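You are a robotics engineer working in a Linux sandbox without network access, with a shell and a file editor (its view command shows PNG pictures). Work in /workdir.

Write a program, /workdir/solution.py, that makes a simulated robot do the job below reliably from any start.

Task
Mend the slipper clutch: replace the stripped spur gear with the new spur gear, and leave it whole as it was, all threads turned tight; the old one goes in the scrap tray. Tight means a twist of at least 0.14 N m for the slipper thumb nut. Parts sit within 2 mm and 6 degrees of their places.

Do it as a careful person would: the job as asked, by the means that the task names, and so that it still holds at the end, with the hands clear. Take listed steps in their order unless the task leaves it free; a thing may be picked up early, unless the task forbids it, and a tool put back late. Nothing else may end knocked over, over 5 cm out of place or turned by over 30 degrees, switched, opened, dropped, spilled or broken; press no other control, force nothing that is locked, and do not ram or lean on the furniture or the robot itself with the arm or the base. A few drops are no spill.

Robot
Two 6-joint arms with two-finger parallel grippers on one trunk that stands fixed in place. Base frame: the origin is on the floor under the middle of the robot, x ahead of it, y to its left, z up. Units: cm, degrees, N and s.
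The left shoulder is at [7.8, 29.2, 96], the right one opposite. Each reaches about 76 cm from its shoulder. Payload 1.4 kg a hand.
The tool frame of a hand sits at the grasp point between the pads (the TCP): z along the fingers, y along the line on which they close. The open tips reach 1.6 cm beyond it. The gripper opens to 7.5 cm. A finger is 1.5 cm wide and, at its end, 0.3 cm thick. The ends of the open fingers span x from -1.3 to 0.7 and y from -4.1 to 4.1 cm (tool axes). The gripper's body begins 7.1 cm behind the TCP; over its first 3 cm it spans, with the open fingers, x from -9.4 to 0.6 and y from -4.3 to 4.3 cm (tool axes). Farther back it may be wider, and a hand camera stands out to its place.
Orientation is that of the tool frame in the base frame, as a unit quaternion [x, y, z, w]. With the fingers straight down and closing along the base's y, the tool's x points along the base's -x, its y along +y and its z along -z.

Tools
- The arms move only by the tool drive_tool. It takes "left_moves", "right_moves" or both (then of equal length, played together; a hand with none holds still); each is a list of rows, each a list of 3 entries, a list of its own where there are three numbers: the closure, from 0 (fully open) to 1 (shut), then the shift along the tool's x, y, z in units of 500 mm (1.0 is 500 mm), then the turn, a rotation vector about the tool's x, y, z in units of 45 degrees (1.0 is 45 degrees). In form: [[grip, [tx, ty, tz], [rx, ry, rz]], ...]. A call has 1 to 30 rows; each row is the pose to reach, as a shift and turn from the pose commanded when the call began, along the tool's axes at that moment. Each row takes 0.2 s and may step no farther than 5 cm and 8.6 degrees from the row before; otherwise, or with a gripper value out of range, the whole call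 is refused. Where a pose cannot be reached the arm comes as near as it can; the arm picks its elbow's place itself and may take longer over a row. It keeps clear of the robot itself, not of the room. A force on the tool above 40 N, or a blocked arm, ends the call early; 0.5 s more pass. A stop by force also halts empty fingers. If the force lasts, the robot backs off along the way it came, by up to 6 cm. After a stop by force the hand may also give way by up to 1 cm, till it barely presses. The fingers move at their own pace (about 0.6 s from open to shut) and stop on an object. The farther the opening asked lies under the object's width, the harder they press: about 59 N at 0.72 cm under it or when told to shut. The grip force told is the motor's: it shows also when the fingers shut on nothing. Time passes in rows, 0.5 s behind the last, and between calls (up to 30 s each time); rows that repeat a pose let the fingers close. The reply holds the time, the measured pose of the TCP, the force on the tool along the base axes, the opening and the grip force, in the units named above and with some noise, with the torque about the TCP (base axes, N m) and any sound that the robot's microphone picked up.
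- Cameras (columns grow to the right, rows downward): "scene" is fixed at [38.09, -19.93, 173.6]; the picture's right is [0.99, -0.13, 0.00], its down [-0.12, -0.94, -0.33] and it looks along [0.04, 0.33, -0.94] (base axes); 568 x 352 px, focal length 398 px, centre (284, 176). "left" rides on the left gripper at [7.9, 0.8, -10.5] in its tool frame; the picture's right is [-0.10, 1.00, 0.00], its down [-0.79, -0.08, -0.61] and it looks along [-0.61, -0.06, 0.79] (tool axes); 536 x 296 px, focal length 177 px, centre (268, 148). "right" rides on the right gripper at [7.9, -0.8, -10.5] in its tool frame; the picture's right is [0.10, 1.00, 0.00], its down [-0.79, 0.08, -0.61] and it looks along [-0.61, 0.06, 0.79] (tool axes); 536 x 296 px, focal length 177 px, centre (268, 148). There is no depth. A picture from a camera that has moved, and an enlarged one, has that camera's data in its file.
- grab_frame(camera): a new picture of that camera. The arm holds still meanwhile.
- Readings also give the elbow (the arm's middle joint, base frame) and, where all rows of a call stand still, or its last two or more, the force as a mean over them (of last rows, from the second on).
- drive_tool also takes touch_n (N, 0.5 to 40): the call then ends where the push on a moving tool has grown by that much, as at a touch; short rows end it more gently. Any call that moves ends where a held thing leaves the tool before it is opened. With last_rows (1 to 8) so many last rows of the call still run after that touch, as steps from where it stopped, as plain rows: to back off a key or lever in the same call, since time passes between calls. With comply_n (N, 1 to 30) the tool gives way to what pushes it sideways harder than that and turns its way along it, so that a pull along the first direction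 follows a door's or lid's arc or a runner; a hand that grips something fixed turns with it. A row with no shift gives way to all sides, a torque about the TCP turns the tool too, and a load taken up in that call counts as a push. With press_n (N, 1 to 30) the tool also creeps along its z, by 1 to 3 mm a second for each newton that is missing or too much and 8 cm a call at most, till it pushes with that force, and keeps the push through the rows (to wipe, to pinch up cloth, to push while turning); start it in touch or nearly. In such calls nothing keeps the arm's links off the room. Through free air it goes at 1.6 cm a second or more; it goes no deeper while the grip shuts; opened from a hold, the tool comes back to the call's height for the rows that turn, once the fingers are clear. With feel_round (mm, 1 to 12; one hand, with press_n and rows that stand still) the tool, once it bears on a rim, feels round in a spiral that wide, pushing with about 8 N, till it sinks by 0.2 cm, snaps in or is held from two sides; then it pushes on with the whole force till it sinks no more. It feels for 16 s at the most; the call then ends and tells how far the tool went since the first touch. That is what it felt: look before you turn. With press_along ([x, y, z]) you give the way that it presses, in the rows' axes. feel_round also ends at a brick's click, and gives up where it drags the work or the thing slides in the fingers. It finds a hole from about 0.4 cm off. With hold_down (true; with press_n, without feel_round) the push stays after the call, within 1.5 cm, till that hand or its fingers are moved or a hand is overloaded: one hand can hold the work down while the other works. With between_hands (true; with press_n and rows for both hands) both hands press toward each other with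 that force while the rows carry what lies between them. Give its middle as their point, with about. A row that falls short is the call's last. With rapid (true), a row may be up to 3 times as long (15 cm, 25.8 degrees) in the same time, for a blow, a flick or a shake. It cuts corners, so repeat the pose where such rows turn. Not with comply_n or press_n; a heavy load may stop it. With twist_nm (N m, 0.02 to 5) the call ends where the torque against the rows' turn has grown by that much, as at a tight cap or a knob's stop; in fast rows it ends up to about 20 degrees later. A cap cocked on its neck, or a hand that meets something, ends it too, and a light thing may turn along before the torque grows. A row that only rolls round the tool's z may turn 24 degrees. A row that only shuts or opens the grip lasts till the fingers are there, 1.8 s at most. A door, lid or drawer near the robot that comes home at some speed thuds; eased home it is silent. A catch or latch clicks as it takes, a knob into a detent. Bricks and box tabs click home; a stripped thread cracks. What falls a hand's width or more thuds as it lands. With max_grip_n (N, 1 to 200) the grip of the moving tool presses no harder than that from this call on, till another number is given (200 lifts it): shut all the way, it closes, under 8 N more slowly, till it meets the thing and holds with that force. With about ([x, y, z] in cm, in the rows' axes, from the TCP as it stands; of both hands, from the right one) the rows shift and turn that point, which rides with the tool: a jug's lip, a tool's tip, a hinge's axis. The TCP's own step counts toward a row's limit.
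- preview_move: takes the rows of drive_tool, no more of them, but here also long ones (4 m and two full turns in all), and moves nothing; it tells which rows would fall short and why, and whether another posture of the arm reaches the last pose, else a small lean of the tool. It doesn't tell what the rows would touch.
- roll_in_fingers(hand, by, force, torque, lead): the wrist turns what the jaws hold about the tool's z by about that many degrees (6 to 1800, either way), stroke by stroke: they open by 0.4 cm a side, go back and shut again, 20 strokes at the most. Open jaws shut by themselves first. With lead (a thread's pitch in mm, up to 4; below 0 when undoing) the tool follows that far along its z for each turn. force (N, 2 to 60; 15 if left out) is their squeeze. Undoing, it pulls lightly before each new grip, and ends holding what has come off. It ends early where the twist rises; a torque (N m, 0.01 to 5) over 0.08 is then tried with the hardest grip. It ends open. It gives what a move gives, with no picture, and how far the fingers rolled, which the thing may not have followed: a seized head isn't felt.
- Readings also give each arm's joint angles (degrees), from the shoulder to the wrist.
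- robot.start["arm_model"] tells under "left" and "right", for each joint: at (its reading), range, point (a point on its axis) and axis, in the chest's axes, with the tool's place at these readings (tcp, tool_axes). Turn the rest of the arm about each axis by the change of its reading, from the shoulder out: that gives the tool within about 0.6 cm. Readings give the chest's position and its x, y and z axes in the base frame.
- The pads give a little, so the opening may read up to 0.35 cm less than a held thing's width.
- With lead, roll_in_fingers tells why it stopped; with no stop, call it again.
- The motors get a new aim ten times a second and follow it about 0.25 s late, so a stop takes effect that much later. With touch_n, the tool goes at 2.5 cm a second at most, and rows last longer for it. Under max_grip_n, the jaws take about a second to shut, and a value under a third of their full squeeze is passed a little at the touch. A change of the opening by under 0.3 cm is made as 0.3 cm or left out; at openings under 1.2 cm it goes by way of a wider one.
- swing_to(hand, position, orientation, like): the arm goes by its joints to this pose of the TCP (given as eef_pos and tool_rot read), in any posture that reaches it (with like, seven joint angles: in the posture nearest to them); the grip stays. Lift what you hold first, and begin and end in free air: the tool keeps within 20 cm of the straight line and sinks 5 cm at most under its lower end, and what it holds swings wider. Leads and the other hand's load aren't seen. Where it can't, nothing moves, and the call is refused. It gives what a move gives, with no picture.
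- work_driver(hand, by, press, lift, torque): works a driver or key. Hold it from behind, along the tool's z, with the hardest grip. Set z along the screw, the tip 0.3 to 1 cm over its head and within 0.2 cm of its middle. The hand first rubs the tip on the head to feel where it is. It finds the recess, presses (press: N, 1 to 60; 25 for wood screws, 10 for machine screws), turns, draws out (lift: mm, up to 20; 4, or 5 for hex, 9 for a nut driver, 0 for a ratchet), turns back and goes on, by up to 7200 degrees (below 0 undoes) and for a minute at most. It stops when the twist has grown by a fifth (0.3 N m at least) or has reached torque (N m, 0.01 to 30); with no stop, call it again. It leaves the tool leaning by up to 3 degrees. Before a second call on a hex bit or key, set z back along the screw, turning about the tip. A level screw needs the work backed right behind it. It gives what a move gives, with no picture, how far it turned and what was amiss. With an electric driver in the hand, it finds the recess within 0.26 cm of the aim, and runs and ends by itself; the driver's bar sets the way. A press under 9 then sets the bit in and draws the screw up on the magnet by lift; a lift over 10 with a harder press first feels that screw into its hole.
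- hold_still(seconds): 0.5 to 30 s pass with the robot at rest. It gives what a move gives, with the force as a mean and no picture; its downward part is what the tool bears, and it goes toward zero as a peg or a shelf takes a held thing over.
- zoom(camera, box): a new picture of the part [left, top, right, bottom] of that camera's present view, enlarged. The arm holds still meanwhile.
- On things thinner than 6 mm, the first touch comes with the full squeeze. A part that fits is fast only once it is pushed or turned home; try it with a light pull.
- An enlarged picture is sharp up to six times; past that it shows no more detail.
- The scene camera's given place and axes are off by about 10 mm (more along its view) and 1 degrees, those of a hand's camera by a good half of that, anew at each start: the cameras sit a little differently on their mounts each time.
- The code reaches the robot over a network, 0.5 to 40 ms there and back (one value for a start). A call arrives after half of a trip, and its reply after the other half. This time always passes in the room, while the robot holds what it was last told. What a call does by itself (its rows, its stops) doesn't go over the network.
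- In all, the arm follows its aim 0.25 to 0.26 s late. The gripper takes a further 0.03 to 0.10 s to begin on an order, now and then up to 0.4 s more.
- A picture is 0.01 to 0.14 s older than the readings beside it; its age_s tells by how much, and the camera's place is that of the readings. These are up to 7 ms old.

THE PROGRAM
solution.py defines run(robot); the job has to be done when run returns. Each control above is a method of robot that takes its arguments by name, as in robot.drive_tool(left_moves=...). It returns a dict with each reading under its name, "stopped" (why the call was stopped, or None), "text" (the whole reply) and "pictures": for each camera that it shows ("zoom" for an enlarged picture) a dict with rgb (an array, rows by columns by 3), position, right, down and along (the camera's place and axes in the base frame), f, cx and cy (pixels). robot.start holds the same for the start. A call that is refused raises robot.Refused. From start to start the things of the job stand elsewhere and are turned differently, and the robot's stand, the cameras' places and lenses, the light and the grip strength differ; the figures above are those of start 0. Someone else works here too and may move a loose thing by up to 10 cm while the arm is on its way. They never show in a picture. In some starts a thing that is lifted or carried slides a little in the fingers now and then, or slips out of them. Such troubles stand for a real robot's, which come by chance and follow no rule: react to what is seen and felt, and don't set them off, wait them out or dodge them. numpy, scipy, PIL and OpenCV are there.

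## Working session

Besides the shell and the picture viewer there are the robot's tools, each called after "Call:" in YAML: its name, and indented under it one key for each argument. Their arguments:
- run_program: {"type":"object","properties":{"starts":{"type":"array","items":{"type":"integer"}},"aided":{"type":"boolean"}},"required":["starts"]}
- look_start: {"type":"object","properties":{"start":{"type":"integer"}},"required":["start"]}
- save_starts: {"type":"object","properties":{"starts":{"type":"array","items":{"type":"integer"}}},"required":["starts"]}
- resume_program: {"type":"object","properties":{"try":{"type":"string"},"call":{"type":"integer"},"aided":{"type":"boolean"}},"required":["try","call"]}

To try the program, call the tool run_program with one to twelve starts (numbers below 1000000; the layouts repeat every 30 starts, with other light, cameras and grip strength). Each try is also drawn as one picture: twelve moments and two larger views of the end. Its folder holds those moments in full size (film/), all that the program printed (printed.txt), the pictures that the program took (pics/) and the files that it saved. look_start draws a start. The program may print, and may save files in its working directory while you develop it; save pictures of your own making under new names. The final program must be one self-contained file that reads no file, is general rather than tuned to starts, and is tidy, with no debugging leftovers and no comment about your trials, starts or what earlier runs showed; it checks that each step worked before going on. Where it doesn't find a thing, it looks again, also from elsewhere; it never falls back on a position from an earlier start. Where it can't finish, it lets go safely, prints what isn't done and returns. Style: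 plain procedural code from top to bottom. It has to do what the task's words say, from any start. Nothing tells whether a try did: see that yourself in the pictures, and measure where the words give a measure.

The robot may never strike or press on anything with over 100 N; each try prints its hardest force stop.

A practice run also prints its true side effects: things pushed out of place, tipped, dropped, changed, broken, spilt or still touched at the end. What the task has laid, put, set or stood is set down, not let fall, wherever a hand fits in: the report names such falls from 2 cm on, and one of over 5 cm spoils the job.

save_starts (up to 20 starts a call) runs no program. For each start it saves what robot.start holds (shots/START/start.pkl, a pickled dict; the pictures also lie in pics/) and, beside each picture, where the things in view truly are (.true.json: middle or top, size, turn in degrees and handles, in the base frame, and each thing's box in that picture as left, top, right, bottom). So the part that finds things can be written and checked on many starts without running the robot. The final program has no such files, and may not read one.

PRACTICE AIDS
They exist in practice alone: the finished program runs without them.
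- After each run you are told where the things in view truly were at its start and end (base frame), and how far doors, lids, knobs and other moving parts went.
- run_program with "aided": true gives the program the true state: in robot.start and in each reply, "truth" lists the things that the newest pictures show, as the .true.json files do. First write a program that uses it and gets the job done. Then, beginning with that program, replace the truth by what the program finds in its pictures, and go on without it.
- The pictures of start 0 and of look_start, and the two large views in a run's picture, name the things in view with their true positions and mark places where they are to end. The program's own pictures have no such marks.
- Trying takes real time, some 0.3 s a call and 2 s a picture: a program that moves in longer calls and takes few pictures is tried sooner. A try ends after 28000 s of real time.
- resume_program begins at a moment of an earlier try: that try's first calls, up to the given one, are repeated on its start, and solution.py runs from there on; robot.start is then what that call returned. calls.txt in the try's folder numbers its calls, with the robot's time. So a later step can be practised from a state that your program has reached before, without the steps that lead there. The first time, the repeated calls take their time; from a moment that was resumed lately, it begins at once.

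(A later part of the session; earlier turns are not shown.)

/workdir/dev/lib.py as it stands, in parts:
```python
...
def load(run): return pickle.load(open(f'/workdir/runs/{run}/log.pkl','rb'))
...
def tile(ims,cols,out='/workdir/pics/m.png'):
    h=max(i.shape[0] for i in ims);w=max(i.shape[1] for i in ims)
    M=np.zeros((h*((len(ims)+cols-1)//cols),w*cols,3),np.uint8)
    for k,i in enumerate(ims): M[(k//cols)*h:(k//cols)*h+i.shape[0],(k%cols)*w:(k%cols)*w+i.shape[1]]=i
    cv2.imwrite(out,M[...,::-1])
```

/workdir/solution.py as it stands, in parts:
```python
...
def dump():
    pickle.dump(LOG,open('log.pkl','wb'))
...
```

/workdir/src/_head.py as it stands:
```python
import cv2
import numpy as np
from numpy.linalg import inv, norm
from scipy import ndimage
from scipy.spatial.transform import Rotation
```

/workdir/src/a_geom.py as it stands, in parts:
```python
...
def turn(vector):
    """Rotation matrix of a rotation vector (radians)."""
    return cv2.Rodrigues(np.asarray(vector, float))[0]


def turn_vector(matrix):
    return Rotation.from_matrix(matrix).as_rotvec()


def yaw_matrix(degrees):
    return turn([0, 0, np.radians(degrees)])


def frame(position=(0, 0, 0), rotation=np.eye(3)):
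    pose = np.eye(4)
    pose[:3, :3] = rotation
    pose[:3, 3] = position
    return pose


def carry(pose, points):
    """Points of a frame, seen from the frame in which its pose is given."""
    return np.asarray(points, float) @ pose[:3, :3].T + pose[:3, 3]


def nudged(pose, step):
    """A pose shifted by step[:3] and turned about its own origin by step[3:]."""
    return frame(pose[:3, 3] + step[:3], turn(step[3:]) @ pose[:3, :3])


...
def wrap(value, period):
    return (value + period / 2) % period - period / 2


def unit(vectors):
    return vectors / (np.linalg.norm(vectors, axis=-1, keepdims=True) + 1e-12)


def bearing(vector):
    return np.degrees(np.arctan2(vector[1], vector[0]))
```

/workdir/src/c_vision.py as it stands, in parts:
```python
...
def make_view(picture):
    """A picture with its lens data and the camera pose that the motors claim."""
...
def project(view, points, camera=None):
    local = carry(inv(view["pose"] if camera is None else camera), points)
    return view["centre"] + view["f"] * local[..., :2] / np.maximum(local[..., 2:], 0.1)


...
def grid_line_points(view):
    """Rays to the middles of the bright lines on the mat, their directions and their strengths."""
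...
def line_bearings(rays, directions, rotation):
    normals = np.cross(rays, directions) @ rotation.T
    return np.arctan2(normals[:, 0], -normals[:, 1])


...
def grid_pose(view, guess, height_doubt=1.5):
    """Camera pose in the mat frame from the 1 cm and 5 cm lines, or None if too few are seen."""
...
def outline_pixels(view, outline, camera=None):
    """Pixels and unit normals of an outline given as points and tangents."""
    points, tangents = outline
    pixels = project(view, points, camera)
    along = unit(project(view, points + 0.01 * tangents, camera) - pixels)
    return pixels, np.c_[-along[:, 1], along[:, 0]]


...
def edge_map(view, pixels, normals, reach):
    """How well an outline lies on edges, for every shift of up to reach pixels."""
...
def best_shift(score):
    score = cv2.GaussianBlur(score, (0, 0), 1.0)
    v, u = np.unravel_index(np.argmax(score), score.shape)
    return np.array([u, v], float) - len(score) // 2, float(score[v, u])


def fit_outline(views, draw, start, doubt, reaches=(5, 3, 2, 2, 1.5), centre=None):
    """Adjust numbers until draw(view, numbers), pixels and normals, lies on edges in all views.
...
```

```bash
cd /workdir; cat dev/base.py dev/kin_part.py dev/lib.py; echo ------; cat dev/t_tip.py; echo -----; cat dev/e6.py; nproc; free -g
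```

```text
import numpy as np, pickle, time
from scipy.spatial.transform import Rotation as Rot
LOG=[]
class Rec:
    def __init__(s,robot):
        s.r=robot; s.start=robot.start; s.Refused=robot.Refused; s.last=dict(robot.start); LOG.append(('start',{},robot.start))
    def __getattr__(s,n):
        def f(**k):
            r=getattr(s.r,n)(**k)
            LOG.append((n,k,r))
            s.last.update({a:b for a,b in r.items()})
            return r
        return f
def dump():
    pickle.dump(LOG,open('log.pkl','wb'))
def pose(rb,h):
    return np.array(rb.last[h+'_eef_pos']),Rot.from_quat(rb.last[h+'_tool_rot']).as_matrix()
def down(yaw,tilt=0):
    return Rot.from_euler('z',yaw,degrees=True).as_matrix()@Rot.from_euler('y',-tilt,degrees=True).as_matrix()@np.diag([-1.,1,-1])
def go(rb,h,p,R,grip=0,step=3.0,hold=1,**k):
    p0,R0=pose(rb,h)
    d=R0.T@(np.array(p)-p0); w=Rot.from_matrix(R0.T@R).as_rotvec(degrees=True)
    n=int(max(1,np.ceil(np.linalg.norm(d)/step),np.ceil(np.linalg.norm(w)/7)))
    rows=[[grip,list(d*(i/n)/50),list(w*(i/n)/45)] for i in range(1,n+1)]
    rows+= [rows[-1]]*hold
    r=rb.drive_tool(**{h+'_moves':rows},**k)
    p1,R1=pose(rb,h)
    say('go',np.round(p,2),'err',np.round(p1-p,2),np.round(Rot.from_matrix(R1@R.T).as_rotvec(degrees=True),2),'F',r.get(h+'_wrist_force'),r['stopped'],r['t'])
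    return r
NOTES=open('notes.txt','w')
def say(*a):
    print(*a,file=NOTES,flush=True)
def proj(p,X):
    d=np.array(X)-p['position']; z=d@p['along']
    return p['cx']+p['f']*(d@p['right'])/z, p['cy']+p['f']*(d@p['down'])/z
J=[0,1,3,4,5,6]
def fk(m,q,chest=np.array([0,0,96.])):
    R=np.eye(3);t=np.zeros(3)
    for j in J:
        a=np.array(m['axis'][j]);p=np.array(m['point'][j])
        Rj=Rot.from_rotvec(a*np.radians(q[j]-m['at'][j])).as_matrix()
        t=t+R@(p-Rj@p);R=R@Rj
    return chest+t+R@np.array(m['tcp']), R@np.array(m['tool_axes']).T
def ik(m,p,R,q0):
    lo=np.array(m['range'])[J,0];hi=np.array(m['range'])[J,1]
    def f(x):
        q=np.zeros(7);q[J]=x
        pp,RR=fk(m,q)
        return np.r_[pp-p,20*Rot.from_matrix(RR@R.T).as_rotvec()]
    s=least_squares(f,np.clip(np.array(q0)[J],lo+1,hi-1),bounds=(lo,hi))
    q=np.zeros(7);q[J]=s.x
    return q,np.linalg.norm(s.fun)
import glob,pickle,sys,os
_src=''.join(open(f).read() for f in ['/workdir/src/_head.py']+sorted(glob.glob('/workdir/src/[a-z]_*.py')))
exec(compile(_src,'allsrc','exec'))
np.set_printoptions(precision=3,suppress=True,linewidth=220)
def load(run): return pickle.load(open(f'/workdir/runs/{run}/log.pkl','rb'))
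def overlay(view,pix,col=(255,0,255),sc=1,im=None):
    if im is None: im=cv2.resize(view['rgb'],None,fx=sc,fy=sc,interpolation=cv2.INTER_CUBIC)
    for u,v in pix: cv2.circle(im,(int(u*sc*16-8),int(v*sc*16-8)),12,col,-1,cv2.LINE_AA,4)
    return im
def tile(ims,cols,out='/workdir/pics/m.png'):
    h=max(i.shape[0] for i in ims);w=max(i.shape[1] for i in ims)
    M=np.zeros((h*((len(ims)+cols-1)//cols),w*cols,3),np.uint8)
    for k,i in enumerate(ims): M[(k//cols)*h:(k//cols)*h+i.shape[0],(k%cols)*w:(k%cols)*w+i.shape[1]]=i
    cv2.imwrite(out,M[...,::-1])
------
exec(open('dev/lib.py').read())
def seg(a,b,n):
    a,b=np.array(a,float),np.array(b,float)
    return a+np.linspace(0,1,n)[:,None]*(b-a),np.tile(unit(b-a),(n,1))
def finger(s,w,k):
    a,b,c,d,e=k;y=w/2
    parts=[seg([.62,y+a,1.4],[.62,y+a+b,0.0],24),seg([.6,y+.07,1.57],[.6,y+.15,1.57],6)]
    if w>1: parts+=[seg([.35,y,c],[-.35,y,c],10),seg([d,y,1.3],[e,y,0.5],12)]
    return [np.vstack([p[i] for p in parts])*[1,s,1] for i in (0,1)]
k=np.array([.27,.42,1.6,-.75,-1.3])
data=[]
for s in (2,13,18,25,29,3):
    L=load(f'011_start{s}')
    Z=[make_view(r['pictures']['zoom']) for n,_,r in L if n=='zoom'][1:]
    last=[r for n,_,r in L if n=='drive_tool'][-1]
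    tool=frame(last['left_eef_pos'],Rotation.from_quat(last['left_tool_rot']).as_matrix())
    eye=inv(tool)@Z[1]['claimed'];Z[0]['w']=7.5;Z[1]['w']=0
    tips=[]
    for sg in (-1,1):
        px,n=outline_pixels(Z[0],finger(sg,7.5,k),eye)
        sh,sc=best_shift(edge_map(Z[0],px,n,70));tips.append(project(Z[0],np.array([.6,sg*3.86,1.57]),eye)+sh)
    from scipy.optimize import least_squares
    x=least_squares(lambda x:np.r_[(project(Z[0],np.array([[.6,-3.86,1.57],[.6,3.86,1.57]]),nudged(eye,x))-tips).ravel(),x[:3]/1,x[3:]/0.012],np.zeros(6)).x
    data.append([s,Z,eye,x])
def pix(v,eye,x,k):
    o=[finger(sg,v['w'],k) for sg in (-1,1)]
    return outline_pixels(v,[np.vstack([o[0][i],o[1][i]]) for i in (0,1)],nudged(eye,x))
views=[]
for i,d in enumerate(data):
    for v in d[1]: v['i']=i;views.append(v)
def draw(v,n): return pix(v,data[v['i']][2],n[5+6*v['i']:11+6*v['i']],n[:5])
n0=np.r_[k,np.concatenate([d[3] for d in data])];c=np.r_[k,np.zeros(36)]
n,sh=fit_outline(views,draw,n0,np.r_[[1]*5,[1,1,1,.012,.012,.012]*6],(8,8,5,5,3,3,2,2),c)
print(n[:5],sh);print(n[5:].reshape(-1,6)*[1,1,1,57,57,57])
ims=[]
for v in views:
    p=draw(v,n)[0];h=len(p)//2
    im=overlay(v,p,sc=3)
    for c in ([p[26],p[h+26]] if v['w'] else [p[26]]):
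        u,vv=(c*3).astype(int);ims.append(im[vv-30:vv+200,u-140:u+140])
tile(ims,6)
-----
from scipy.optimize import least_squares
def run(robot):
    rb=Rec(robot)
    T={t['name']:t for t in robot.start['truth'] if 'centre' in t}
    c=np.array(T['repair board']['centre'])
    go(rb,'right',[25,-30,101],down(0))
    go(rb,'left',[36,16,102],down(-20,15))
    rb.grab_frame(camera='left')
    p=c+np.array([-15*.707,15*.707,0])+[4,-2,0];p[2]=94
    az=np.degrees(np.arctan2(p[1]-30,p[0]-6))
    go(rb,'left',p,down(az,0),hold=2)
    rb.zoom(camera='left',box=[268-134,148-138,268+134,148+10])
    rb.zoom(camera='left',box=[272-80,127-30,272+80,127+58])
    go(rb,'left',p,down(az,0),grip=1,hold=5)
    rb.zoom(camera='left',box=[272-80,127-30,272+80,127+58])
    dump()
2
               total        used        free      shared  buff/cache   available
Mem:               3           0           3           0           0           3
Swap:              0           0           0
```

```bash
cd /workdir; ls start0/pics runs/011_start2 runs/011_start2/pics; python3 -c "
import json
d=json.load(open('shots/0/pics/'+[f for f in __import__('os').listdir('shots/0/pics') if 'scene' in f and 'true' in f][0]))
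print(json.dumps(d)[:3500])
"; python3 -c "
import pickle
s=pickle.load(open('/workdir/shots/0/start.pkl','rb'))
print(s['arm_model']['left']); print(s.keys())"
```

```text
runs/011_start2:
calls.txt
film
film.png
log.pkl
notes.txt
pics
printed.txt
solution.py

runs/011_start2/pics:
000_left.json
000_left.png
000_right.json
000_right.png
000_scene.json
000_scene.png
004_left.json
004_left.png
006_zoom.json
006_zoom.png
007_zoom.json
007_zoom.png
009_zoom.json
009_zoom.png

start0/pics:
000_left.json
000_left.png
000_right.json
000_right.png
000_scene.json
000_scene.png
{"time_s": 0.0, "things": [{"name": "new spur gear", "centre": [44.3, -4.8, 77.0], "size": [5.3, 5.3, 0.8], "yaw": -91.0, "tilt": 0, "foot_top_z": [76.6, 77.4], "box": [291, 241, 315, 265]}, {"name": "outer slipper plate", "centre": [45.0, 13.2, 84.5], "size": [3.4, 3.4, 1.2], "yaw": -45.0, "tilt": 0, "foot_top_z": [83.9, 85.1], "box": [289, 167, 303, 179]}, {"name": "slipper thumb nut", "centre": [45.0, 13.2, 86.9], "size": [2.1, 2.0, 1.1], "yaw": -45.0, "tilt": 0, "foot_top_z": [86.4, 87.5], "box": [292, 162, 301, 173]}, {"name": "stripped spur gear", "centre": [45.0, 13.2, 83.5], "size": [5.3, 5.3, 0.8], "yaw": -45.0, "tilt": 0, "foot_top_z": [83.1, 83.9], "box": [285, 161, 307, 184]}, {"name": "scrap tray", "top": [57.1, 4.0, 77.0], "size": [10.4, 10.4], "yaw": -45.0}, {"name": "transmission", "centre": [43.3, 14.9, 81.9], "size": [16.0, 6.7, 10.7], "yaw": -45.0, "tilt": 0, "foot_top_z": [76.6, 87.3], "box": [263, 152, 316, 196]}, {"name": "repair board", "centre": [44.3, 12.5, 76.2], "size": [44.0, 26.0, 2.5], "yaw": -45.0, "tilt": 0, "foot_top_z": [75.0, 77.5], "box": [196, 107, 394, 281]}, {"name": "scrap tray", "centre": [57.1, 4.0, 77.8], "size": [11.0, 11.0, 2.4], "yaw": -45.0, "tilt": 0, "foot_top_z":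 [76.6, 79.0], "box": [319, 180, 380, 240]}, {"name": "slipper leaflet", "centre": [65.8, 34.5, 88.3], "size": [42.0, 19.3, 26.5], "yaw": -56.0, "tilt": 0, "foot_top_z": [75.0, 101.5], "box": [284, 0, 472, 177]}]}
{'at': [24.3, 4.31, 0.0, 93.19, 82.03, 90.6, 24.29], 'range': [[-148.0, 173.0], [-88.0, 118.0], [0.0, 0.0], [2.0, 175.0], [-88.0, 88.0], [2.0, 178.0], [-118.0, 118.0]], 'point': [[6.0, 30.0, -4.09], [7.82, 29.17, 0.0], [7.82, 29.17, 0.0], [9.63, 28.36, 26.33], [32.48, 18.04, 29.07], [36.14, 16.39, 21.71], [32.58, 18.04, 18.14]], 'axis': [[0.0, 0.0, -1.0], [0.4115, 0.9114, 0.0], [0.0, 0.0, 0.0], [0.4115, 0.9114, 0.0], [0.4115, 0.9114, 0.0], [0.9114, -0.4115, 0.0081], [-0.0117, -0.0062, 0.9999]], 'slides': [False, False, False, False, False, False, False], 'tcp': [28.33, 18.12, 4.99], 'tool_axes': [[-0.9999, 0.0002, -0.0117], [0.0001, 1.0, 0.0062], [0.0117, 0.0062, -0.9999]]}
dict_keys(['stopped', 'text', 't', 'left_eef_pos', 'left_tool_rot', 'left_wrist_force', 'left_torque', 'left_gripper_width', 'left_gripper_force', 'left_joint angles', 'left_elbow', 'right_eef_pos', 'right_tool_rot', 'right_wrist_force', 'right_torque', 'right_gripper_width', 'right_gripper_force', 'right_joint angles', 'right_elbow', 'chest position', 'chest axes', 'pictures', 'arm_model'])
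```

View /workdir/runs/011_start2/film.png

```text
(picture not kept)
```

```bash
cd /workdir; cat dev/e4.py; echo ------; cat dev/e5.py; echo -----; cat dev/t_err.py; echo ----; cat dev/showlog.py; cat runs/010_start4/notes.txt | head -40
```

```text
from scipy.optimize import least_squares
def run(robot):
    rb=Rec(robot)
    T={t['name']:t for t in robot.start['truth'] if 'centre' in t}
    c=np.array(T['stripped spur gear']['centre'])
    m=robot.start['arm_model']['left']
    go(rb,'right',[25,-30,101],down(0))
    az=np.degrees(np.arctan2(c[1]-30,c[0]-6))
    p=np.array([c[0],c[1],94]);R=down(az,15)
    r=rb.swing_to(hand='left',position=list(p),orientation=list(Rot.from_matrix(R).as_quat()))
    say(r['text'])
    q0,e=ik(m,p,R,m['at'])
    pc,Rc=fk(m,q0)
    seq=list(np.arange(0,2.01,0.2))+list(np.arange(1.8,-2.01,-0.2))+list(np.arange(-1.8,2.01,0.2))+[2,2,2,0.5,0.5,-1,-1,0.5,0.5]
    D=[]
    for a in seq:
        q=q0+a*np.array([1,1,0,1,1,1,1])
        p1,R1=fk(m,q)
        row=[0,list(Rc.T@(p1-pc)/50),list(Rot.from_matrix(Rc.T@R1).as_rotvec(degrees=True)/45)]
        r=rb.drive_tool(left_moves=[row]);pc,Rc=p1,R1
        D.append((a,q,r['left_joint angles'],r['left_eef_pos'],r['left_tool_rot'],r['t'],r['left_wrist_force'],r['left_torque']))
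    pickle.dump(D,open('stair.pkl','wb'))
    # side view of the fingers
    b=np.array([c[0]-9.5,c[1]-2,80.5])
    go(rb,'left',b+[0,0,12],down(0));go(rb,'left',b,down(0));go(rb,'left',b,down(0))
    for g in (0,1):
        go(rb,'left',b,down(0),grip=g,hold=4)
        rb.zoom(camera='left',box=[268-134,148-138,268+134,148+10])
        rb.zoom(camera='left',box=[268-67,148-55,268+67,148+19])
    for yaw,off in ((90,[0,-13,6]),(60,[-6,-12,7])):
        R=down(yaw,28)
        go(rb,'right',b+off+[0,-4,6],R);go(rb,'right',b+off,R)
        for g in (1,0):
            go(rb,'left',b,down(0),grip=g,hold=4)
            rb.zoom(camera='left',box=[268-134,148-138,268+134,148+10])
            r=rb.zoom(camera='right',box=[268-134,148-138,268+134,148+10])
            u,v=proj(r['pictures']['zoom'],b);u=134+u/2;v=10+v/2
            rb.zoom(camera='right',box=[int(u-45),int(v-25),int(u+45),int(v+25)])
    dump()
------
from scipy.optimize import least_squares
def run(robot):
    rb=Rec(robot)
    T={t['name']:t for t in robot.start['truth'] if 'centre' in t}
    c=np.array(T['stripped spur gear']['centre'])
    m=robot.start['arm_model']['left']
    go(rb,'right',[25,-30,101],down(0))
    az=np.degrees(np.arctan2(c[1]-30,c[0]-6))
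    p=np.array([c[0],c[1],93]);R=down(az,15)
    r=rb.swing_to(hand='left',position=list(p),orientation=list(Rot.from_matrix(R).as_quat()))
    q0,e=ik(m,p,R,m['at'])
    st=list(fk(m,q0))
    def play(qs):
        pc,Rc=st;rows=[]
        for q in qs:
            p1,R1=fk(m,q)
            rows.append([0,list(Rc.T@(p1-pc)/50),list(Rot.from_matrix(Rc.T@R1).as_rotvec(degrees=True)/45)])
        st[:]=p1,R1
        return rb.drive_tool(left_moves=rows)
    band=np.array([.3,1.0,0,.4,.45,.6,.35])
    rng=np.random.default_rng(0)
    D=[]
    for name,amp,n,per,sg in [('none',0,4,1,1),('a',2.0,20,1,1),('b',1.5,28,2,1),('c',1.4,28,1,1),('d',2.0,10,1,1),('e',2,20,1,np.array([1,1,0,-1,1,1,1])),('f',2,20,1,np.array([1,1,0,1,-1,-1,1]))]:
        for k in range(7):
            q=q0+rng.uniform(-1,1,7)*[1,1,0,1,1,1,1]
            r=play([q+band*sg*amp*(1-i/n)*(-1)**(i//per) for i in range(n)]+[q,q])
            D.append((name,q,fk(m,q)[0],r['left_joint angles'],r['left_eef_pos'],r['left_tool_rot'],r['t']))
    # single joints in fine steps
    for j in (0,1,3,4):
        q=q0.copy();play([q+band*2*(1-i/20)*(-1)**i for i in range(20)]+[q,q])
        q[j]+=band[j]*0.8
        for k in range(14):
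            q[j]+=0.06
            r=play([q])
            D.append((f'j{j}',q.copy(),fk(m,q)[0],r['left_joint angles'],r['left_eef_pos'],r['left_tool_rot'],r['t']))
    pickle.dump(D,open('stair.pkl','wb'))
-----
import sys; sys.path.insert(0,'dev')
from grid import *
from kin import *
np.set_printoptions(precision=2,suppress=True,linewidth=200)
out=pickle.load(open('dev/g.pkl','rb'))
B=rotz(-45)
def axes(m,q):
    R=np.eye(3);t=np.zeros(3);o=[]
    for j in J:
        a=np.array(m['axis'][j]);p=np.array(m['point'][j])
        o.append((R@a,R@p+t+[0,0,96]))
        Rj=Rot.from_rotvec(a*np.radians(q[j]-m['at'][j])).as_matrix()
        t=t+R@(p-Rj@p);R=R@Rj
    return o
for run,(am,c,res) in out.items():
    m=am['left'];A=[];b=[];qs=[]
    for last,p,R,P,Rg,info in res:
        P=P-[0,1,0]; P[:2]+=5*np.round((p[:2]-P[:2])/5)
        pw=B@p+c; Pw=B@P+c; Rw=B@R; RW=B@Rg
        q=last['left_joint angles'];qs.append(np.array(q)[J])
        Rt=Rot.from_quat(last['left_tool_rot']).as_matrix(); pt=np.array(last['left_eef_pos'])
        cols=[]
        for a,o in axes(m,q): cols.append(np.radians(np.r_[np.cross(a,pt-o),a]))
        for k in range(3): cols.append(np.r_[Rt[:,k],0,0,0])
        for k in range(3): cols.append(np.radians(np.r_[np.cross(Rt[:,k],pt-pw),Rt[:,k]]))
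        for k in range(3): cols.append(np.r_[np.eye(3)[k],0,0,0])
        for k in range(3): cols.append(np.radians(np.r_[np.cross(np.eye(3)[k],pt-c),np.eye(3)[k]]))
        ax=axes(m,q)
        for i in (1,2,3,4):
            a,o=ax[i]; cols.append(cols[i]*np.cross(ax[4][1]*0.5+pt*0.5-o,[0,0,-1])@a[:,None][:,0][:,None].T[0:1].T[:,0].reshape(3) if False else cols[i]*(np.cross(ax[4][1]*0.5+pt*0.5-o,[0,0,-1])@a)/30)
        w=Rot.from_matrix(RW@Rw.T).as_rotvec()
        # error at the TCP
        e=np.r_[Pw+RW@Rw.T@(pt-pw)-pt,w]
        W=np.array([1,1,1,20,20,20])
        A.append(np.array(cols).T*W[:,None]);b.append(e*W)
    A=np.array(A);b=np.array(b)
    print(run,'mean err at tcp',b.mean(0)*[1,1,1,2.86,2.86,2.86],'sd',b.std(0)*[1,1,1,2.86,2.86,2.86])
    for name,sel in [('joints+he',list(range(12))),('+sag',list(range(12))+[18,19,20,21]),('+base',list(range(18))),('all',list(range(22)))]:
        M=A[:,:,sel].reshape(-1,len(sel));x=np.linalg.solve(M.T@M+1e-4*np.eye(len(sel)),M.T@b.ravel())
        r=(b.ravel()-M@x).reshape(-1,6)*[1,1,1,2.86,2.86,2.86]
        print(name,x,'res',r.std(0))
    if run.endswith('t3'):
        for i in range(len(r)):
            jr=np.linalg.solve(A[i][:,:6],r[i]/[1,1,1,2.86,2.86,2.86])
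            print(r[i],jr,qs[i]-qs[i-1])
----
import pickle,sys
L=pickle.load(open(sys.argv[1]+'/log.pkl','rb'))
a,b=(int(sys.argv[2]),int(sys.argv[3])) if len(sys.argv)>3 else (0,len(L))
for i,(n,k,r) in list(enumerate(L))[a:b]:
    if n in('zoom','grab_frame','start'): continue
    t=[l for l in r['text'].split('\n') if not l.startswith(('right_','chest','left_elbow'))]
    print(i,n,{x:y for x,y in k.items() if not x.endswith('moves')},' | '.join(t).replace('left_',''))
go [ 25 -30 101] err [ 0.31 -0.14 -0.03] [-0.34 -0.11 -0.46] F [2.0, 1.2, -0.2] None 2.5
```

```bash
cd /workdir; python3 - <<'E'
import pickle,numpy as np
L=pickle.load(open('runs/011_start2/log.pkl','rb'))
for n,k,r in L:
    if n=='zoom':
        p=r['pictures']['zoom'];print(k,p['rgb'].shape,{a:b for a,b in p.items() if a!='rgb'}); print(r.keys()); print(r['text'][:400])
        break
print([ (n) for n,_,_ in L])
print(L[1][2]['text'])
for s in range(0,30,5):
    d=pickle.load(open(f'shots/{s}/start.pkl','rb'));print(d['chest position'],d['chest axes'],d['pictures']['left']['f'],d['pictures']['right']['f'],d['arm_model']['right']['range'],d['arm_model']['right']['point'][0])
E
```

```text
{'camera': 'left', 'box': [134, 10, 402, 158]} (296, 536, 3) {'position': array([ 37.65,  29.08, 104.49]), 'right': array([0.1336, 0.991 , 0.0086]), 'down': array([ 0.763 , -0.1084,  0.6373]), 'along': array([ 0.6325, -0.0785, -0.7706]), 'f': 353.7, 'cx': 268.0, 'cy': 276.0, 'age_s': 0.08}
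dict_keys(['stopped', 'text', '2.00 times; it has an f, cx and cy of its own', 'truth', 'pictures'])
2.00 times; it has an f, cx and cy of its own
['start', 'drive_tool', 'drive_tool', 'grab_frame', 'drive_tool', 'zoom', 'zoom', 'drive_tool', 'zoom']
t: 2.8
left_eef_pos: [32.06, 35.7, 101.02]
left_tool_rot: [0.001, 1.0, 0.007, 0.004]
left_wrist_force: [0.1, -0.2, -0.6]
left_torque: [0.0, 0.0, 0.0]
left_gripper_width: 7.5
left_gripper_force: 0.1
left_joint angles: [-10.2, 8.0, 0.0, 89.0, 82.4, 90.7, -10.3]
left_elbow: [11.6, 31.0, 122.12]
right_eef_pos: [25.77, -29.92, 101.15]
right_tool_rot: [0.003, 1.0, 0.0, 0.003]
right_wrist_force: [3.0, 1.5, 1.4]
right_torque: [-0.03, -0.05, -0.06]
right_gripper_width: 7.5
right_gripper_force: 0.0
right_joint angles: [0.1, -6.6, 0.0, 103.5, 82.7, 90.0, 0.5]
right_elbow: [4.99, -30.0, 122.2]
right joints allow a turn about the tool's z of: [130.0, -130.0]
chest position: [0.0, -0.01, 96.0]
chest axes: [[1.0, 0.0, 0.0], [0.0, 1.0, 0.0], [0.0, 0.0, 1.0]]
[-0.01, 0.02, 95.99] [[1.0, 0.0, 0.0], [0.0, 1.0, 0.0], [0.0, 0.0, 1.0]] 176.8 176.8 [[-148.0, 173.0], [-88.0, 118.0], [0.0, 0.0], [2.0, 175.0], [-88.0, 88.0], [2.0, 178.0], [-118.0, 118.0]] [6.0, -30.0, -4.09]
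[-0.01, -0.02, 96.01] [[1.0, 0.0, 0.0], [0.0, 1.0, 0.0], [0.0, 0.0, 1.0]] 176.8 176.8 [[-148.0, 173.0], [-88.0, 118.0], [0.0, 0.0], [2.0, 175.0], [-88.0, 88.0], [2.0, 178.0], [-118.0, 118.0]] [6.0, -30.0, -4.09]
[0.01, -0.0, 96.01] [[1.0, 0.0, 0.0], [0.0, 1.0, 0.0], [0.0, 0.0, 1.0]] 176.8 176.8 [[-148.0, 173.0], [-88.0, 118.0], [0.0, 0.0], [2.0, 175.0], [-88.0, 88.0], [2.0, 178.0], [-118.0, 118.0]] [6.0, -30.0, -4.09]
[-0.01, -0.0, 95.99] [[1.0, 0.0, 0.0], [0.0, 1.0, 0.0], [0.0, 0.0, 1.0]] 176.8 176.8 [[-148.0, 173.0], [-88.0, 118.0], [0.0, 0.0], [2.0, 175.0], [-88.0, 88.0], [2.0, 178.0], [-118.0, 118.0]] [6.0, -30.0, -4.09]
[-0.01, 0.01, 96.0] [[1.0, 0.0, 0.0], [0.0, 1.0, 0.0], [0.0, 0.0, 1.0]] 176.8 176.8 [[-148.0, 173.0], [-88.0, 118.0], [0.0, 0.0], [2.0, 175.0], [-88.0, 88.0], [2.0, 178.0], [-118.0, 118.0]] [6.0, -30.0, -4.09]
[0.01, -0.01, 95.99] [[1.0, 0.0, 0.0], [0.0, 1.0, 0.0], [0.0, 0.0, 1.0]] 176.8 176.8 [[-148.0, 173.0], [-88.0, 118.0], [0.0, 0.0], [2.0, 175.0], [-88.0, 88.0], [2.0, 178.0], [-118.0, 118.0]] [6.0, -30.0, -4.09]
```

```bash
cd /workdir; cat > dev/t_f.py <<'E'
exec(open('dev/lib.py').read())
from scipy.optimize import least_squares
for run in ['011_start2','011_start13','011_start18','011_start25','011_start29','011_start3','007_start0','007_start3','009_start0','009_start4']:
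    L=load(run)
    c=[t for t in L[0][2]['truth'] if t['name']=='repair board'][0]['centre']
    board=frame([c[0],c[1],76.6],yaw_matrix(-45))
    out=[]
    for n,k,r in L:
        if n in('zoom','grab_frame') and k['camera']=='left' and (n=='grab_frame' or k['box'][2]-k['box'][0]>200):
            v=make_view(r['pictures']['zoom' if n=='zoom' else 'left'])
            P=grid_pose(v,inv(board)@v['claimed'],2.5)
            if P is None: continue
            rays,dirs,st=grid_line_points(v)
            ang=line_bearings(rays,dirs,P[:3,:3]);ok=(np.abs(wrap(ang,np.pi/2))<.1)&((unit(rays)@P[:3,:3].T)[:,2]<-.4)
            rays=rays[ok];fam=(np.abs(wrap(ang[ok],np.pi))<np.pi/4).astype(int)
            def f(x):
                R=rays.copy();r2=(R[:,:2]**2).sum(1,keepdims=True);R[:,:2]*=1+x[6]+x[7]*r2
                Q=nudged(P,x[:6]);w=R@Q[:3,:3].T;s=Q[:2,3]+w[:,:2]/-w[:,2:]*Q[2,3]
                return np.r_[wrap(s[np.arange(len(s)),fam],1)]
            s=least_squares(f,np.zeros(8),loss='cauchy',f_scale=0.02)
            out.append(np.r_[s.x[6:]*100,np.median(np.abs(s.fun))*100,len(rays)])
            if len(out)>3:break
    print(run,*out)
E
python3 dev/t_f.py
```

```text
011_start2 [  -0.189    0.279    2.799 1013.   ] [    0.057     0.125     0.541 10030.   ]
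011_start13 [ -1.014  -0.589   2.839 863.   ] [   0.068    0.201    0.553 8550.   ]
011_start18 [   0.104    0.23     0.69  7618.   ]
011_start25 [   0.133    0.42     2.509 1149.   ] [   0.035    0.151    0.551 9036.   ]
011_start29 [   0.989    1.212    2.876 1112.   ] [    0.114     0.185     0.57  10891.   ]
011_start3 [   0.034    0.171    0.626 8369.   ]Traceback (most recent call last):
  File "/workdir/dev/t_f.py", line 4, in <module>
    L=load(run)
  File "<string>", line 5, in load
FileNotFoundError: [Errno 2] No such file or directory: '/workdir/runs/007_start0/log.pkl'
```

```bash
cd /workdir; cat > src/b_arm.py <<'E'

# ---------------------------------------------------------------- the arms
# Poses are true tool poses in the mat frame: origin in the middle of the mat's top, x from the
# gearbox toward the motor, z up. The motors read a little off; the offset is learnt from pictures.

JOINTS = [0, 1, 3, 4, 5, 6]
FRICTION = np.radians([0.3, 1.0, 0.35, 0.4, 0.6, 0.35])
FULL_OPENING = 7.5
DOUBTS = np.r_[[0.03] * 6, [0.02] * 4, [0.5] * 3, [0.02] * 3, [2.0] * 3, 0.01, 0.01, 0.06]
PLAY = np.radians([0.18, 0.05, 0.05, 0.08, 0.1, 0.1])

job = {}


def call(name, **arguments):
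    reply = getattr(job["robot"], name)(**arguments)
    job["readings"].update(reply)
    return reply


def reading(arm, name):
    return np.array(job["readings"][arm["side"] + "_" + name], float)


def read_pose(arm):
    return frame(reading(arm, "eef_pos"), Rotation.from_quat(reading(arm, "tool_rot")).as_matrix())


def read_angles(arm):
    return solve_angles(arm, read_pose(arm), np.radians(reading(arm, "joint angles")[JOINTS]), 0)[0]


def make_arm(side):
    start = job["robot"].start
    model = start["arm_model"][side]
    chest = frame(start["chest position"], np.array(start["chest axes"], float).T)
    u, _, vt = np.linalg.svd(np.array(model["tool_axes"], float).T)
    arm = {"side": side, "axes": unit(np.array(model["axis"], float)[JOINTS]) @ chest[:3, :3].T,
           "points": carry(chest, np.array(model["point"])[JOINTS]), "zero": np.radians(model["at"])[JOINTS],
           "limits": np.radians(model["range"])[JOINTS].T, "tool": chest @ frame(model["tcp"], u @ vt),
           "offsets": np.zeros(len(DOUBTS) + 6), "spread": np.diag(np.r_[DOUBTS, PLAY] ** 2),
           "droop": np.zeros(6), "opening": FULL_OPENING, "holds": None}
    arm["aim"] = read_angles(arm)
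    arm["eye"] = inv(read_pose(arm)) @ make_view(start["pictures"][side])["claimed"]
    return arm


def forward(arm, angles):
    """The tool pose that the motors read at these joint angles, and its change with each joint."""
    link, axes, points = frame(), [], []
    for axis, point, change in zip(arm["axes"], arm["points"], angles - arm["zero"]):
        axes.append(link[:3, :3] @ axis)
        points.append(carry(link, point))
        rotation = turn(axis * change)
        link = link @ frame(point - rotation @ point, rotation)
    pose = link @ arm["tool"]
    return pose, np.hstack([np.cross(axes, pose[:3, 3] - points), axes]).T


def offset_terms(pose, slopes):
    """How joint offsets, sag, the hand's seat, the mat's place and joint play shift the tool."""
    terms = np.zeros((6, len(DOUBTS) + 6))
    terms[:, :6] = terms[:, 22:] = slopes
    terms[:, 6:10] = slopes[:, 1:5] * slopes[2, 1:5] / 30
    terms[:3, 10:13] = terms[3:, 13:16] = pose[:3, :3]
    terms[:, 16:22] = np.eye(6)
    terms[:3, 19:22] = np.cross(np.eye(3), pose[:3, 3] - job["mat"][:3, 3]).T
    return terms


def true_pose(arm, angles=None):
    pose, slopes = forward(arm, read_angles(arm) if angles is None else angles)
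    return inv(job["mat"]) @ nudged(pose, offset_terms(pose, slopes) @ arm["offsets"])


def learn_offsets(arm, seen):
    """Kalman update of the offsets with a tool pose that a picture gave."""
    pose, slopes = forward(arm, read_angles(arm))
    terms, spread = offset_terms(pose, slopes), arm["spread"]
    spread[22:], spread[:, 22:] = 0, 0
    spread += np.diag(np.r_[0.01 * DOUBTS, PLAY] ** 2)
    arm["offsets"][22:] = 0
    noise = np.diag(np.r_[[0.015] * 3, [0.001] * 3] ** 2)
    gain = spread @ terms.T @ inv(terms @ spread @ terms.T + noise)
    arm["offsets"] += gain @ (gap(job["mat"] @ seen, pose) - terms @ arm["offsets"])
    arm["spread"] = spread - gain @ terms @ spread


def solve_angles(arm, goal, angles, corrected=1):
    """Joint angles for a pose in the base frame, and whether they reach it."""
    for _ in range(25):
        pose, slopes = forward(arm, angles)
        miss = gap(goal, nudged(pose, offset_terms(pose, slopes) @ arm["offsets"]) if corrected else pose)
        if norm(miss[:3]) + 20 * norm(miss[3:]) < 0.003:
            return angles, True
        step = np.linalg.solve(slopes.T @ slopes + 1e-5 * np.eye(6), slopes.T @ miss)
        angles = angles + step * min(1, 0.4 / np.abs(step).max())
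    return angles, False


def joint_room(arm, angles):
    """Degrees left to the nearest joint limit."""
    return np.degrees(min((angles - arm["limits"][0]).min(), (arm["limits"][1] - angles).min()))


def hand_pose(place, heading, tilt):
    """Fingers down and closing level, leaning forward by tilt along this heading."""
    return frame(place, yaw_matrix(heading) @ turn([0, -np.radians(tilt), 0]) @ np.diag([-1.0, 1, -1]))


def between(start, goal, step=2.5, turn_step=5.5):
    """Poses on the straight way from start (left out) to goal, slow at both ends."""
    way = gap(goal, start)
    count = int(np.ceil(max(norm(way[:3]) / step, np.degrees(norm(way[3:])) / turn_step, 1)))
    shares = np.array([0.4] + [1.0] * count + [0.4]) if count > 1 else np.ones(2)
    return [nudged(start, way * share) for share in np.cumsum(shares) / shares.sum()]


def joint_path(arm, poses):
    path = [read_angles(arm)]
    for pose in poses:
        angles, reached = solve_angles(arm, job["mat"] @ pose, path[-1])
        if not reached or joint_room(arm, angles) < min(0.7, joint_room(arm, path[0]) - 0.3):
            raise RuntimeError("the %s arm cannot reach where it has to go" % arm["side"])
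        path.append(angles)
    return path


def send(arm, aims, **options):
    """Play rows of joint angles as tool rows, in as many calls as it takes."""
    rows = [arm["aim"]]
    for aim in aims:
        way = gap(forward(arm, aim)[0], forward(arm, rows[-1])[0])
        parts = int(max(norm(way[:3]) / 4.6, np.degrees(norm(way[3:])) / 8.2)) + 1
        rows += list(np.linspace(rows[-1], aim, parts + 1)[1:])
    for first in range(1, len(rows), 30):
        origin = inv(forward(arm, arm["aim"])[0])
        steps = [origin @ forward(arm, aim)[0] for aim in rows[first:first + 30]]
        moves = [[1 - arm["opening"] / FULL_OPENING, (step[:3, 3] / 50).tolist(),
                  (np.degrees(turn_vector(step[:3, :3])) / 45).tolist()] for step in steps]
        reply = call("drive_tool", **{arm["side"] + "_moves": moves}, **options)
        arm["aim"] = rows[first:first + 30][-1]
        if reply["stopped"]:
            arm["aim"] = read_angles(arm)
            break
    return reply


def follow(arm, poses, **options):
    """Go through these poses, with each joint's aim ahead of it by its friction."""
    path = joint_path(arm, poses)
    lead, aims = np.clip(arm["aim"] - path[0] - arm["droop"], -FRICTION, FRICTION), []
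    for before, angles in zip(path, path[1:]):
        lead = np.clip(lead + 30 * (angles - before), -FRICTION, FRICTION)
        aims.append(np.clip(angles + lead + arm["droop"], arm["limits"][0] + 0.002, arm["limits"][1] - 0.002))
    reply = send(arm, aims, **options)
    job.setdefault("moves", []).append((arm["side"], path, aims, read_angles(arm), reply["stopped"]))  #D
    return reply


def move(arm, goal, step=2.5, **options):
    return follow(arm, between(true_pose(arm), goal, step), **options)


def settle(arm, goal, size=1.5, count=20):
    """Shake the joints free of their friction about the goal, ever more gently."""
    angles = joint_path(arm, [goal])[-1] + arm["droop"]
    reply = send(arm, [angles + FRICTION * size * max(0, 1 - k / count) * (-1) ** (k // 2) for k in range(count + 1)])
    job.setdefault("settles", []).append((arm["side"], angles, read_angles(arm)))  #D
    return reply


def set_fingers(arm, opening, **options):
    arm["opening"] = float(np.clip(opening, 0, FULL_OPENING))
    return send(arm, [arm["aim"]], **options)
E
cat > src/d_look.py <<'E'

# ---------------------------------------------------------------- looking with a hand's camera

def line_outline(start, end, count):
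    return np.linspace(start, end, count), np.tile(unit(np.subtract(end, start)), (count, 1))


def ring_outline(radius, height, count=48):
    angles = np.arange(count) * 2 * np.pi / count
    ring = np.c_[np.cos(angles), np.sin(angles), np.zeros(count)]
    return radius * ring + [0, 0, height], np.c_[-ring[:, 1], ring[:, 0], ring[:, 2]]


def joined(outlines):
    return [np.vstack([outline[k] for outline in outlines]) for k in (0, 1)]


def finger_outline(side, opening):
    """Edges of one finger's end in the tool frame."""
    y = 0.5165 * opening
    parts = [line_outline([0.62, y + 0.192, 1.4], [0.62, y + 0.451, -0.04], 24),
             line_outline([0.6, y + 0.07, 1.57], [0.6, y + 0.15, 1.57], 6)]
    if opening > 1:
        parts.append(line_outline([0.35, y - 0.09, 1.6], [-0.35, y - 0.09, 1.6], 10))
    return [part * [1, side, 1] for part in joined(parts)]


def enlarged(arm, middle, times):
    """An enlarged picture about a pixel of the hand's camera."""
    size = np.array(job["robot"].start["pictures"][arm["side"]]["rgb"].shape[1::-1])
    corner = np.round(np.clip(middle - size / times / 2, 0, size - size / times))
    box = np.r_[corner, corner + np.floor(size / times)].astype(int).tolist()
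    return make_view(call("zoom", camera=arm["side"], box=box)["pictures"]["zoom"])


def pixel_of(arm, point):
    """Where the hand's camera now sees a point of the tool frame."""
    lens = job["robot"].start["pictures"][arm["side"]]
    return project({"f": lens["f"], "centre": np.array([lens["cx"], lens["cy"]])}, point, arm["eye"])


def calibrate_eye(arm):
    """Find the camera's true seat on the hand from the open and the shut fingertips."""
    views = []
    for opening in (0, FULL_OPENING):
        set_fingers(arm, opening)
        views.append(dict(enlarged(arm, pixel_of(arm, [0, 0, 1.0]), 3.35), opening=opening))
    eye, step = arm["eye"], np.zeros(6)
    doubt = np.r_[[1.0] * 3, [0.012] * 3]
    tips = np.array([[0.6, -4, 1.57], [0.6, 4, 1.57]])
    seen = [project(views[1], tip, eye)
            + best_shift(edge_map(views[1], *outline_pixels(views[1], finger_outline(side, FULL_OPENING), eye), 70))[0]
            for side, tip in zip((-1, 1), tips)]
    step = least_squares(lambda x: np.r_[np.ravel(project(views[1], tips, nudged(eye, x)) - seen), x / doubt], step).x

    def draw(view, numbers):
        return outline_pixels(view, joined([finger_outline(side, view["opening"]) for side in (-1, 1)]),
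                              nudged(eye, numbers))

    step, share = fit_outline(views, draw, step, doubt, (8, 8, 5, 5, 3, 3, 2, 2), np.zeros(6))
    say("eye", arm["side"], step, share)  #D
    if share > 0.6:
        arm["eye"] = nudged(eye, step)
    return share > 0.6


def locate(arm, height_doubt=0.5):
    """Take a picture of the mat and learn from its grid where the hand truly is."""
    guess = true_pose(arm) @ arm["eye"]
    view = enlarged(arm, np.array([268, 74]), 2)
    pose = grid_pose(view, guess, height_doubt)
    view["sure"] = pose is not None
    view["pose"] = pose if view["sure"] else guess
    say("locate", arm["side"], None if pose is None else gap(pose @ inv(arm["eye"]), true_pose(arm)) * [1, 1, 1, 57, 57, 57])  #D
    if view["sure"]:
        learn_offsets(arm, pose @ inv(arm["eye"]))
        job.setdefault("looks", []).append((arm["side"], read_angles(arm), pose @ inv(arm["eye"]), len(job.get("moves", []))))  #D
    return view


def close_view(arm, point, times):
    """An enlarged picture of a point over the mat."""
    tool = true_pose(arm)
    view = enlarged(arm, pixel_of(arm, carry(inv(tool), point)), times)
    view["pose"] = tool @ arm["eye"]
    return view
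E
sed -i 's/^from scipy.spatial/from scipy.optimize import least_squares\nfrom scipy.spatial/' src/_head.py
cat > dev/harness.py <<'E'

# ---- dev harness
import pickle
np.set_printoptions(precision=3,suppress=True,linewidth=220)
LOG=[]
NOTES=open('notes.txt','w')
def say(*a): print(f"[{len(LOG)-1}] t={job['readings'].get('t')}",*a,file=NOTES,flush=True)
class Rec:
    def __init__(s,robot):
        s.r=robot; s.start=robot.start; s.Refused=robot.Refused; LOG.append(('start',{},robot.start))
    def __getattr__(s,n):
        def f(**k):
            r=getattr(s.r,n)(**k)
            LOG.append((n,k,r))
            return r
        return f
_run=run
def run(robot):
    import traceback
    try: _run(Rec(robot))
    except Exception:
        traceback.print_exc(file=NOTES); NOTES.flush(); print('EXC',traceback.format_exc()[-300:])
    pickle.dump(LOG,open('log.pkl','wb'))
    pickle.dump({k:v for k,v in job.items() if k!='robot'},open('job.pkl','wb'))
E
cat > build.py <<'E'
import sys,glob,re
mode=sys.argv[1]
parts=['src/_head.py']+sorted(glob.glob('src/[a-z]_*.py'))
src=''.join(open(f).read()+('\n' if i else '') for i,f in enumerate(parts))
if mode=='final':
    src=''.join(l for l in src.splitlines(True) if not l.rstrip().endswith('#D')).rstrip()+'\n'
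else:
    if mode!='dev': src+=open(mode).read()
    src+=open('dev/harness.py').read()
compile(src,'solution.py','exec')
open('solution.py','w').write(src)
print(len(src.splitlines()),'lines')
E
cat >> dev/lib.py <<'E'
def say(*a): print(*a)
def loadjob(run): return pickle.load(open(f'/workdir/runs/{run}/job.pkl','rb'))
E
cat > dev/xsetup.py <<'E'
def setup(robot):
    job.update(robot=robot,readings=dict(robot.start))
    T={t['name']:t for t in robot.start['truth'] if 'centre' in t}
    c=T['repair board']['centre']
    job['mat']=frame([c[0],c[1],76.6],yaw_matrix(-45))
    L=job['left']=make_arm('left');R=job['right']=make_arm('right')
    M=inv(job['mat'])
    move(R,M@hand_pose([25,-30,101],0,0))
    base=carry(M,[6,30,0]);az=bearing(np.array([0,1,0])-base)
    d=np.array([np.cos(np.radians(az)),np.sin(np.radians(az)),0])
    move(L,hand_pose([-13,-3,19],az,5))
    locate(L,2.5);calibrate_eye(L)
    L["offsets"]*=0;L["spread"]=np.diag(np.r_[DOUBTS, PLAY] ** 2)
    locate(L,2.5)
    return L,R,az,d,T
def err(arm,g): return gap(true_pose(arm),g)*[1,1,1,57,57,57]
def tip_pose(p,h,t,depth=1.1):
    g=hand_pose(p,h,t);return g@frame([0,0,-depth])
def rep(r,h='left'):
    say('   ',r['stopped'],'F',r[h+'_wrist_force'],'T',r[h+'_torque'],'w',r[h+'_gripper_width'],r[h+'_gripper_force'],[k for k in r if not k.startswith(('left_','right_','chest','truth','pictures','text','stopped','t','right joints','left joints'))])
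E
cat > dev/x1.py <<'E'
def run(robot):
    L,R,az,d,T=setup(robot)
    S=np.array([0,1,0.])
    for tilt,h,z in ((10,0,15),(20,-30,14),(0,0,13.5)):
        g=tip_pose(S+[0,0,z],az+h,tilt);move(L,g);say('err',err(L,g));locate(L)
        close_view(L,S+[0,0,9],4)
    set_fingers(L,3.2)
    g=tip_pose(S+[0,0,10.3],az,0);move(L,g,1);say('err',err(L,g));locate(L)
    settle(L,g);say('err',err(L,g));locate(L);close_view(L,S+[0,0,9.5],5)
    # side view by the right arm
    move(R,hand_pose([-6,-14,18],80,35));locate(R,2.5)
    move(R,hand_pose([-3,-10,11],75,50));locate(R,1.5)
    close_view(R,S+[0,0,9.5],5)
    for k in range(6):
        r=robot.roll_in_fingers(hand='left',by=-360,lead=-0.8,force=15);job['readings'].update(r)
        say(r['text']);say([(t['name'],t['centre'],t['yaw']) for t in r.get('truth',[]) if 'nut' in t['name']])
        v=close_view(R,S+[0,0,9.5],5);say([(t['name'],t['centre'],t['yaw'],t['tilt']) for t in job['readings']['truth'] if 'centre' in t and ('nut' in t['name'] or 'trans' in t['name'] or 'spring' in t['name'])])
        if r['left_gripper_force']>3: break
E
python3 - <<'E'
import pickle,glob,json,numpy as np
for s in range(30):
    f=glob.glob(f'/workdir/shots/{s}/pics/*.true.json');T={}
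    for x in f:
        for t in json.load(open(x))['things']:
            if 'centre' in t:T[t['name']]=t
    c=np.array(T['repair board']['centre'])[:2]+[.707,.707]
    print(s,round(np.linalg.norm(c-[6,30]),1),end='; ')
E
cat dev/xsetup.py dev/x1.py > /tmp/x.py; python3 build.py /tmp/x.py
```

```text
0 42.5; 1 47.2; 2 47.1; 3 37.9; 4 44.6; 5 49.1; 6 45.7; 7 47.1; 8 49.1; 9 37.9; 10 45.7; 11 42.5; 12 42.5; 13 36.1; 14 44.8; 15 45.7; 16 40.9; 17 47.2; 18 49.8; 19 36.1; 20 44.6; 21 47.1; 22 40.2; 23 45.7; 24 44.6; 25 49.1; 26 45.7; 27 47.2; 28 49.1; 29 44.6; 603 lines
```

Call:
run_program:
  starts: [3]
  aided: true

```text
start 3: the program ran to its end; ended at 191 s after 34 calls; force stops 0; side effects: slipper worn is still touched; picture: runs/012_start3/film.png
truly, at the start (base frame, cm): new spur gear middle [31.5, 10.0, 77.0], turned -51.0 degrees; outer slipper plate middle [41.5, 16.8, 84.5], turned -45.0 degrees; slipper thumb nut middle [41.5, 16.8, 86.9], turned -45.0 degrees; stripped spur gear middle [41.5, 16.8, 83.5], turned -45.0 degrees; scrap tray top [53.5, 7.6, 77.0], turned -45.0 degrees; transmission middle [39.8, 18.5, 81.9], turned -45.0 degrees; repair board middle [40.8, 16.1, 76.2], turned -45.0 degrees; slipper leaflet middle [62.9, 37.4, 88.3], turned -52.0 degrees; scrap tray middle [53.5, 7.6, 77.8], turned -45.0 degrees
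truly, at the end (base frame, cm): inner slipper plate middle [41.5, 16.7, 82.7], turned -45.0 degrees; new spur gear middle [31.5, 10.0, 77.0], turned -51.0 degrees; outer slipper plate middle [41.5, 16.7, 84.5], turned -45.0 degrees; slipper spring middle [41.5, 16.7, 85.7], turned -45.0 degrees; slipper thumb nut middle [41.5, 16.7, 86.9], turned -37.0 degrees; stripped spur gear middle [41.5, 16.7, 83.5], turned -45.0 degrees; scrap tray top [53.5, 7.6, 77.0], turned -45.0 degrees; transmission middle [39.8, 18.5, 81.9], turned -45.0 degrees; repair board middle [40.8, 16.0, 76.2], turned -45.0 degrees; scrap tray middle [53.5, 7.6, 77.8], turned -45.0 degrees; slipper leaflet middle [62.9, 37.4, 88.3], turned -52.0 degrees
```

```bash
cd /workdir; grep -v -E '^(right_|chest|left_elbow|left_joint|left_tool|right joints)' runs/012_start3/notes.txt | cut -c1-420; ls runs/012_start3/pics | grep png | tr '\n' ' '
```

```text
[3] t=5.0 locate left [-0.906  0.527  1.377 -1.605  2.504 -2.821]
[7] t=7.4 eye left [ 0.606  0.222 -1.43   0.002 -0.016 -0.003] 0.95
[8] t=7.4 locate left [-0.314  0.474 -0.161 -1.806  3.399 -3.168]
[9] t=9.8 err [-0.223 -0.082 -0.323 -0.119  0.696  0.057]
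[10] t=9.8 locate left [-0.255  0.713  0.241  0.308  0.167 -0.183]
[12] t=12.1 err [ 0.044 -0.024  0.09  -0.111  0.228  0.052]
[13] t=12.1 locate left [ 0.123 -0.048 -0.139 -0.391 -0.058  0.172]
[15] t=14.6 err [-0.179  0.078 -0.314 -0.131  0.502  0.125]
[16] t=14.6 locate left [ 0.146 -0.109 -0.011  0.081 -0.207 -0.073]
[19] t=17.1 err [-0.133 -0.016 -0.185 -0.059  0.279 -0.094]
[20] t=17.1 locate left [-0.031  0.001  0.042 -0.131  0.301  0.058]
[21] t=22.0 err [-0.116 -0.083 -0.243 -0.092  0.427 -0.159]
[22] t=22.0 locate left [-0.03   0.112 -0.063  0.024  0.111  0.086]
[25] t=26.4 locate right [-0.449  0.552  0.119  0.794  3.068 -3.474]
[27] t=28.3 locate right [-0.341 -0.055  0.173  0.275  0.484  0.498]
[29] t=89.2 t: 89.2
left_eef_pos: [42.03, 16.54, 85.77]
left_wrist_force: [0.8, -1.3, 2.1]
left_mean force: [1.48, -0.32, 1.99]
left_torque: [0.07, 0.07, -0.03]
left_gripper_width: 7.5
left_gripper_force: 0.0
fingers rolled: -25.0
strokes: 2
[29] t=89.2 [('slipper thumb nut', [41.5, 16.7, 86.9], -37.0)]
[30] t=89.2 [('slipper spring', [41.5, 16.7, 85.7], -45.0, 0), ('slipper thumb nut', [41.5, 16.7, 86.9], -37.0, 0), ('transmission', [39.8, 18.4, 81.9], -45.0, 0)]
[31] t=161.6 t: 161.6
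left_eef_pos: [42.11, 16.74, 84.15]
left_wrist_force: [-0.4, -0.6, 0.9]
left_mean force: [-0.29, -0.84, 1.28]
left_torque: [0.02, 0.08, -0.09]
left_gripper_width: 7.48
left_gripper_force: 0.1
fingers rolled: -1.0
strokes: 2
[31] t=161.6 [('slipper thumb nut', [41.5, 16.8, 86.9], -37.0)]
[32] t=161.6 [('slipper spring', [41.5, 16.7, 85.7], -45.0, 0), ('slipper thumb nut', [41.5, 16.8, 86.9], -37.0, 0), ('transmission', [39.8, 18.5, 81.9], -45.0, 0)]
[33] t=191.0 t: 191.0
left_eef_pos: [41.58, 17.6, 83.58]
left_wrist_force: [0.8, -1.2, -0.2]
left_torque: [0.11, 0.01, -0.03]
left_gripper_width: 5.16
left_gripper_force: 13.2
fingers rolled: -3.0
strokes: 3
stopped: the arm has no room for the strokes
[33] t=191.0 [('slipper thumb nut', [41.5, 16.7, 86.9], -37.0)]
[34] t=191.0 [('slipper spring', [41.5, 16.7, 85.7], -45.0, 0), ('slipper thumb nut', [41.5, 16.7, 86.9], -37.0, 0), ('transmission', [39.8, 18.5, 81.9], -45.0, 0)]
000_left.png 000_right.png 000_scene.png 003_zoom.png 006_zoom.png 008_zoom.png 009_zoom.png 011_zoom.png 012_zoom.png 015_zoom.png 016_zoom.png 018_zoom.png 019_zoom.png 023_zoom.png 025_zoom.png 026_zoom.png 029_zoom.png 031_zoom.png 032_zoom.png 035_zoom.png 038_zoom.png 041_zoom.png 
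```

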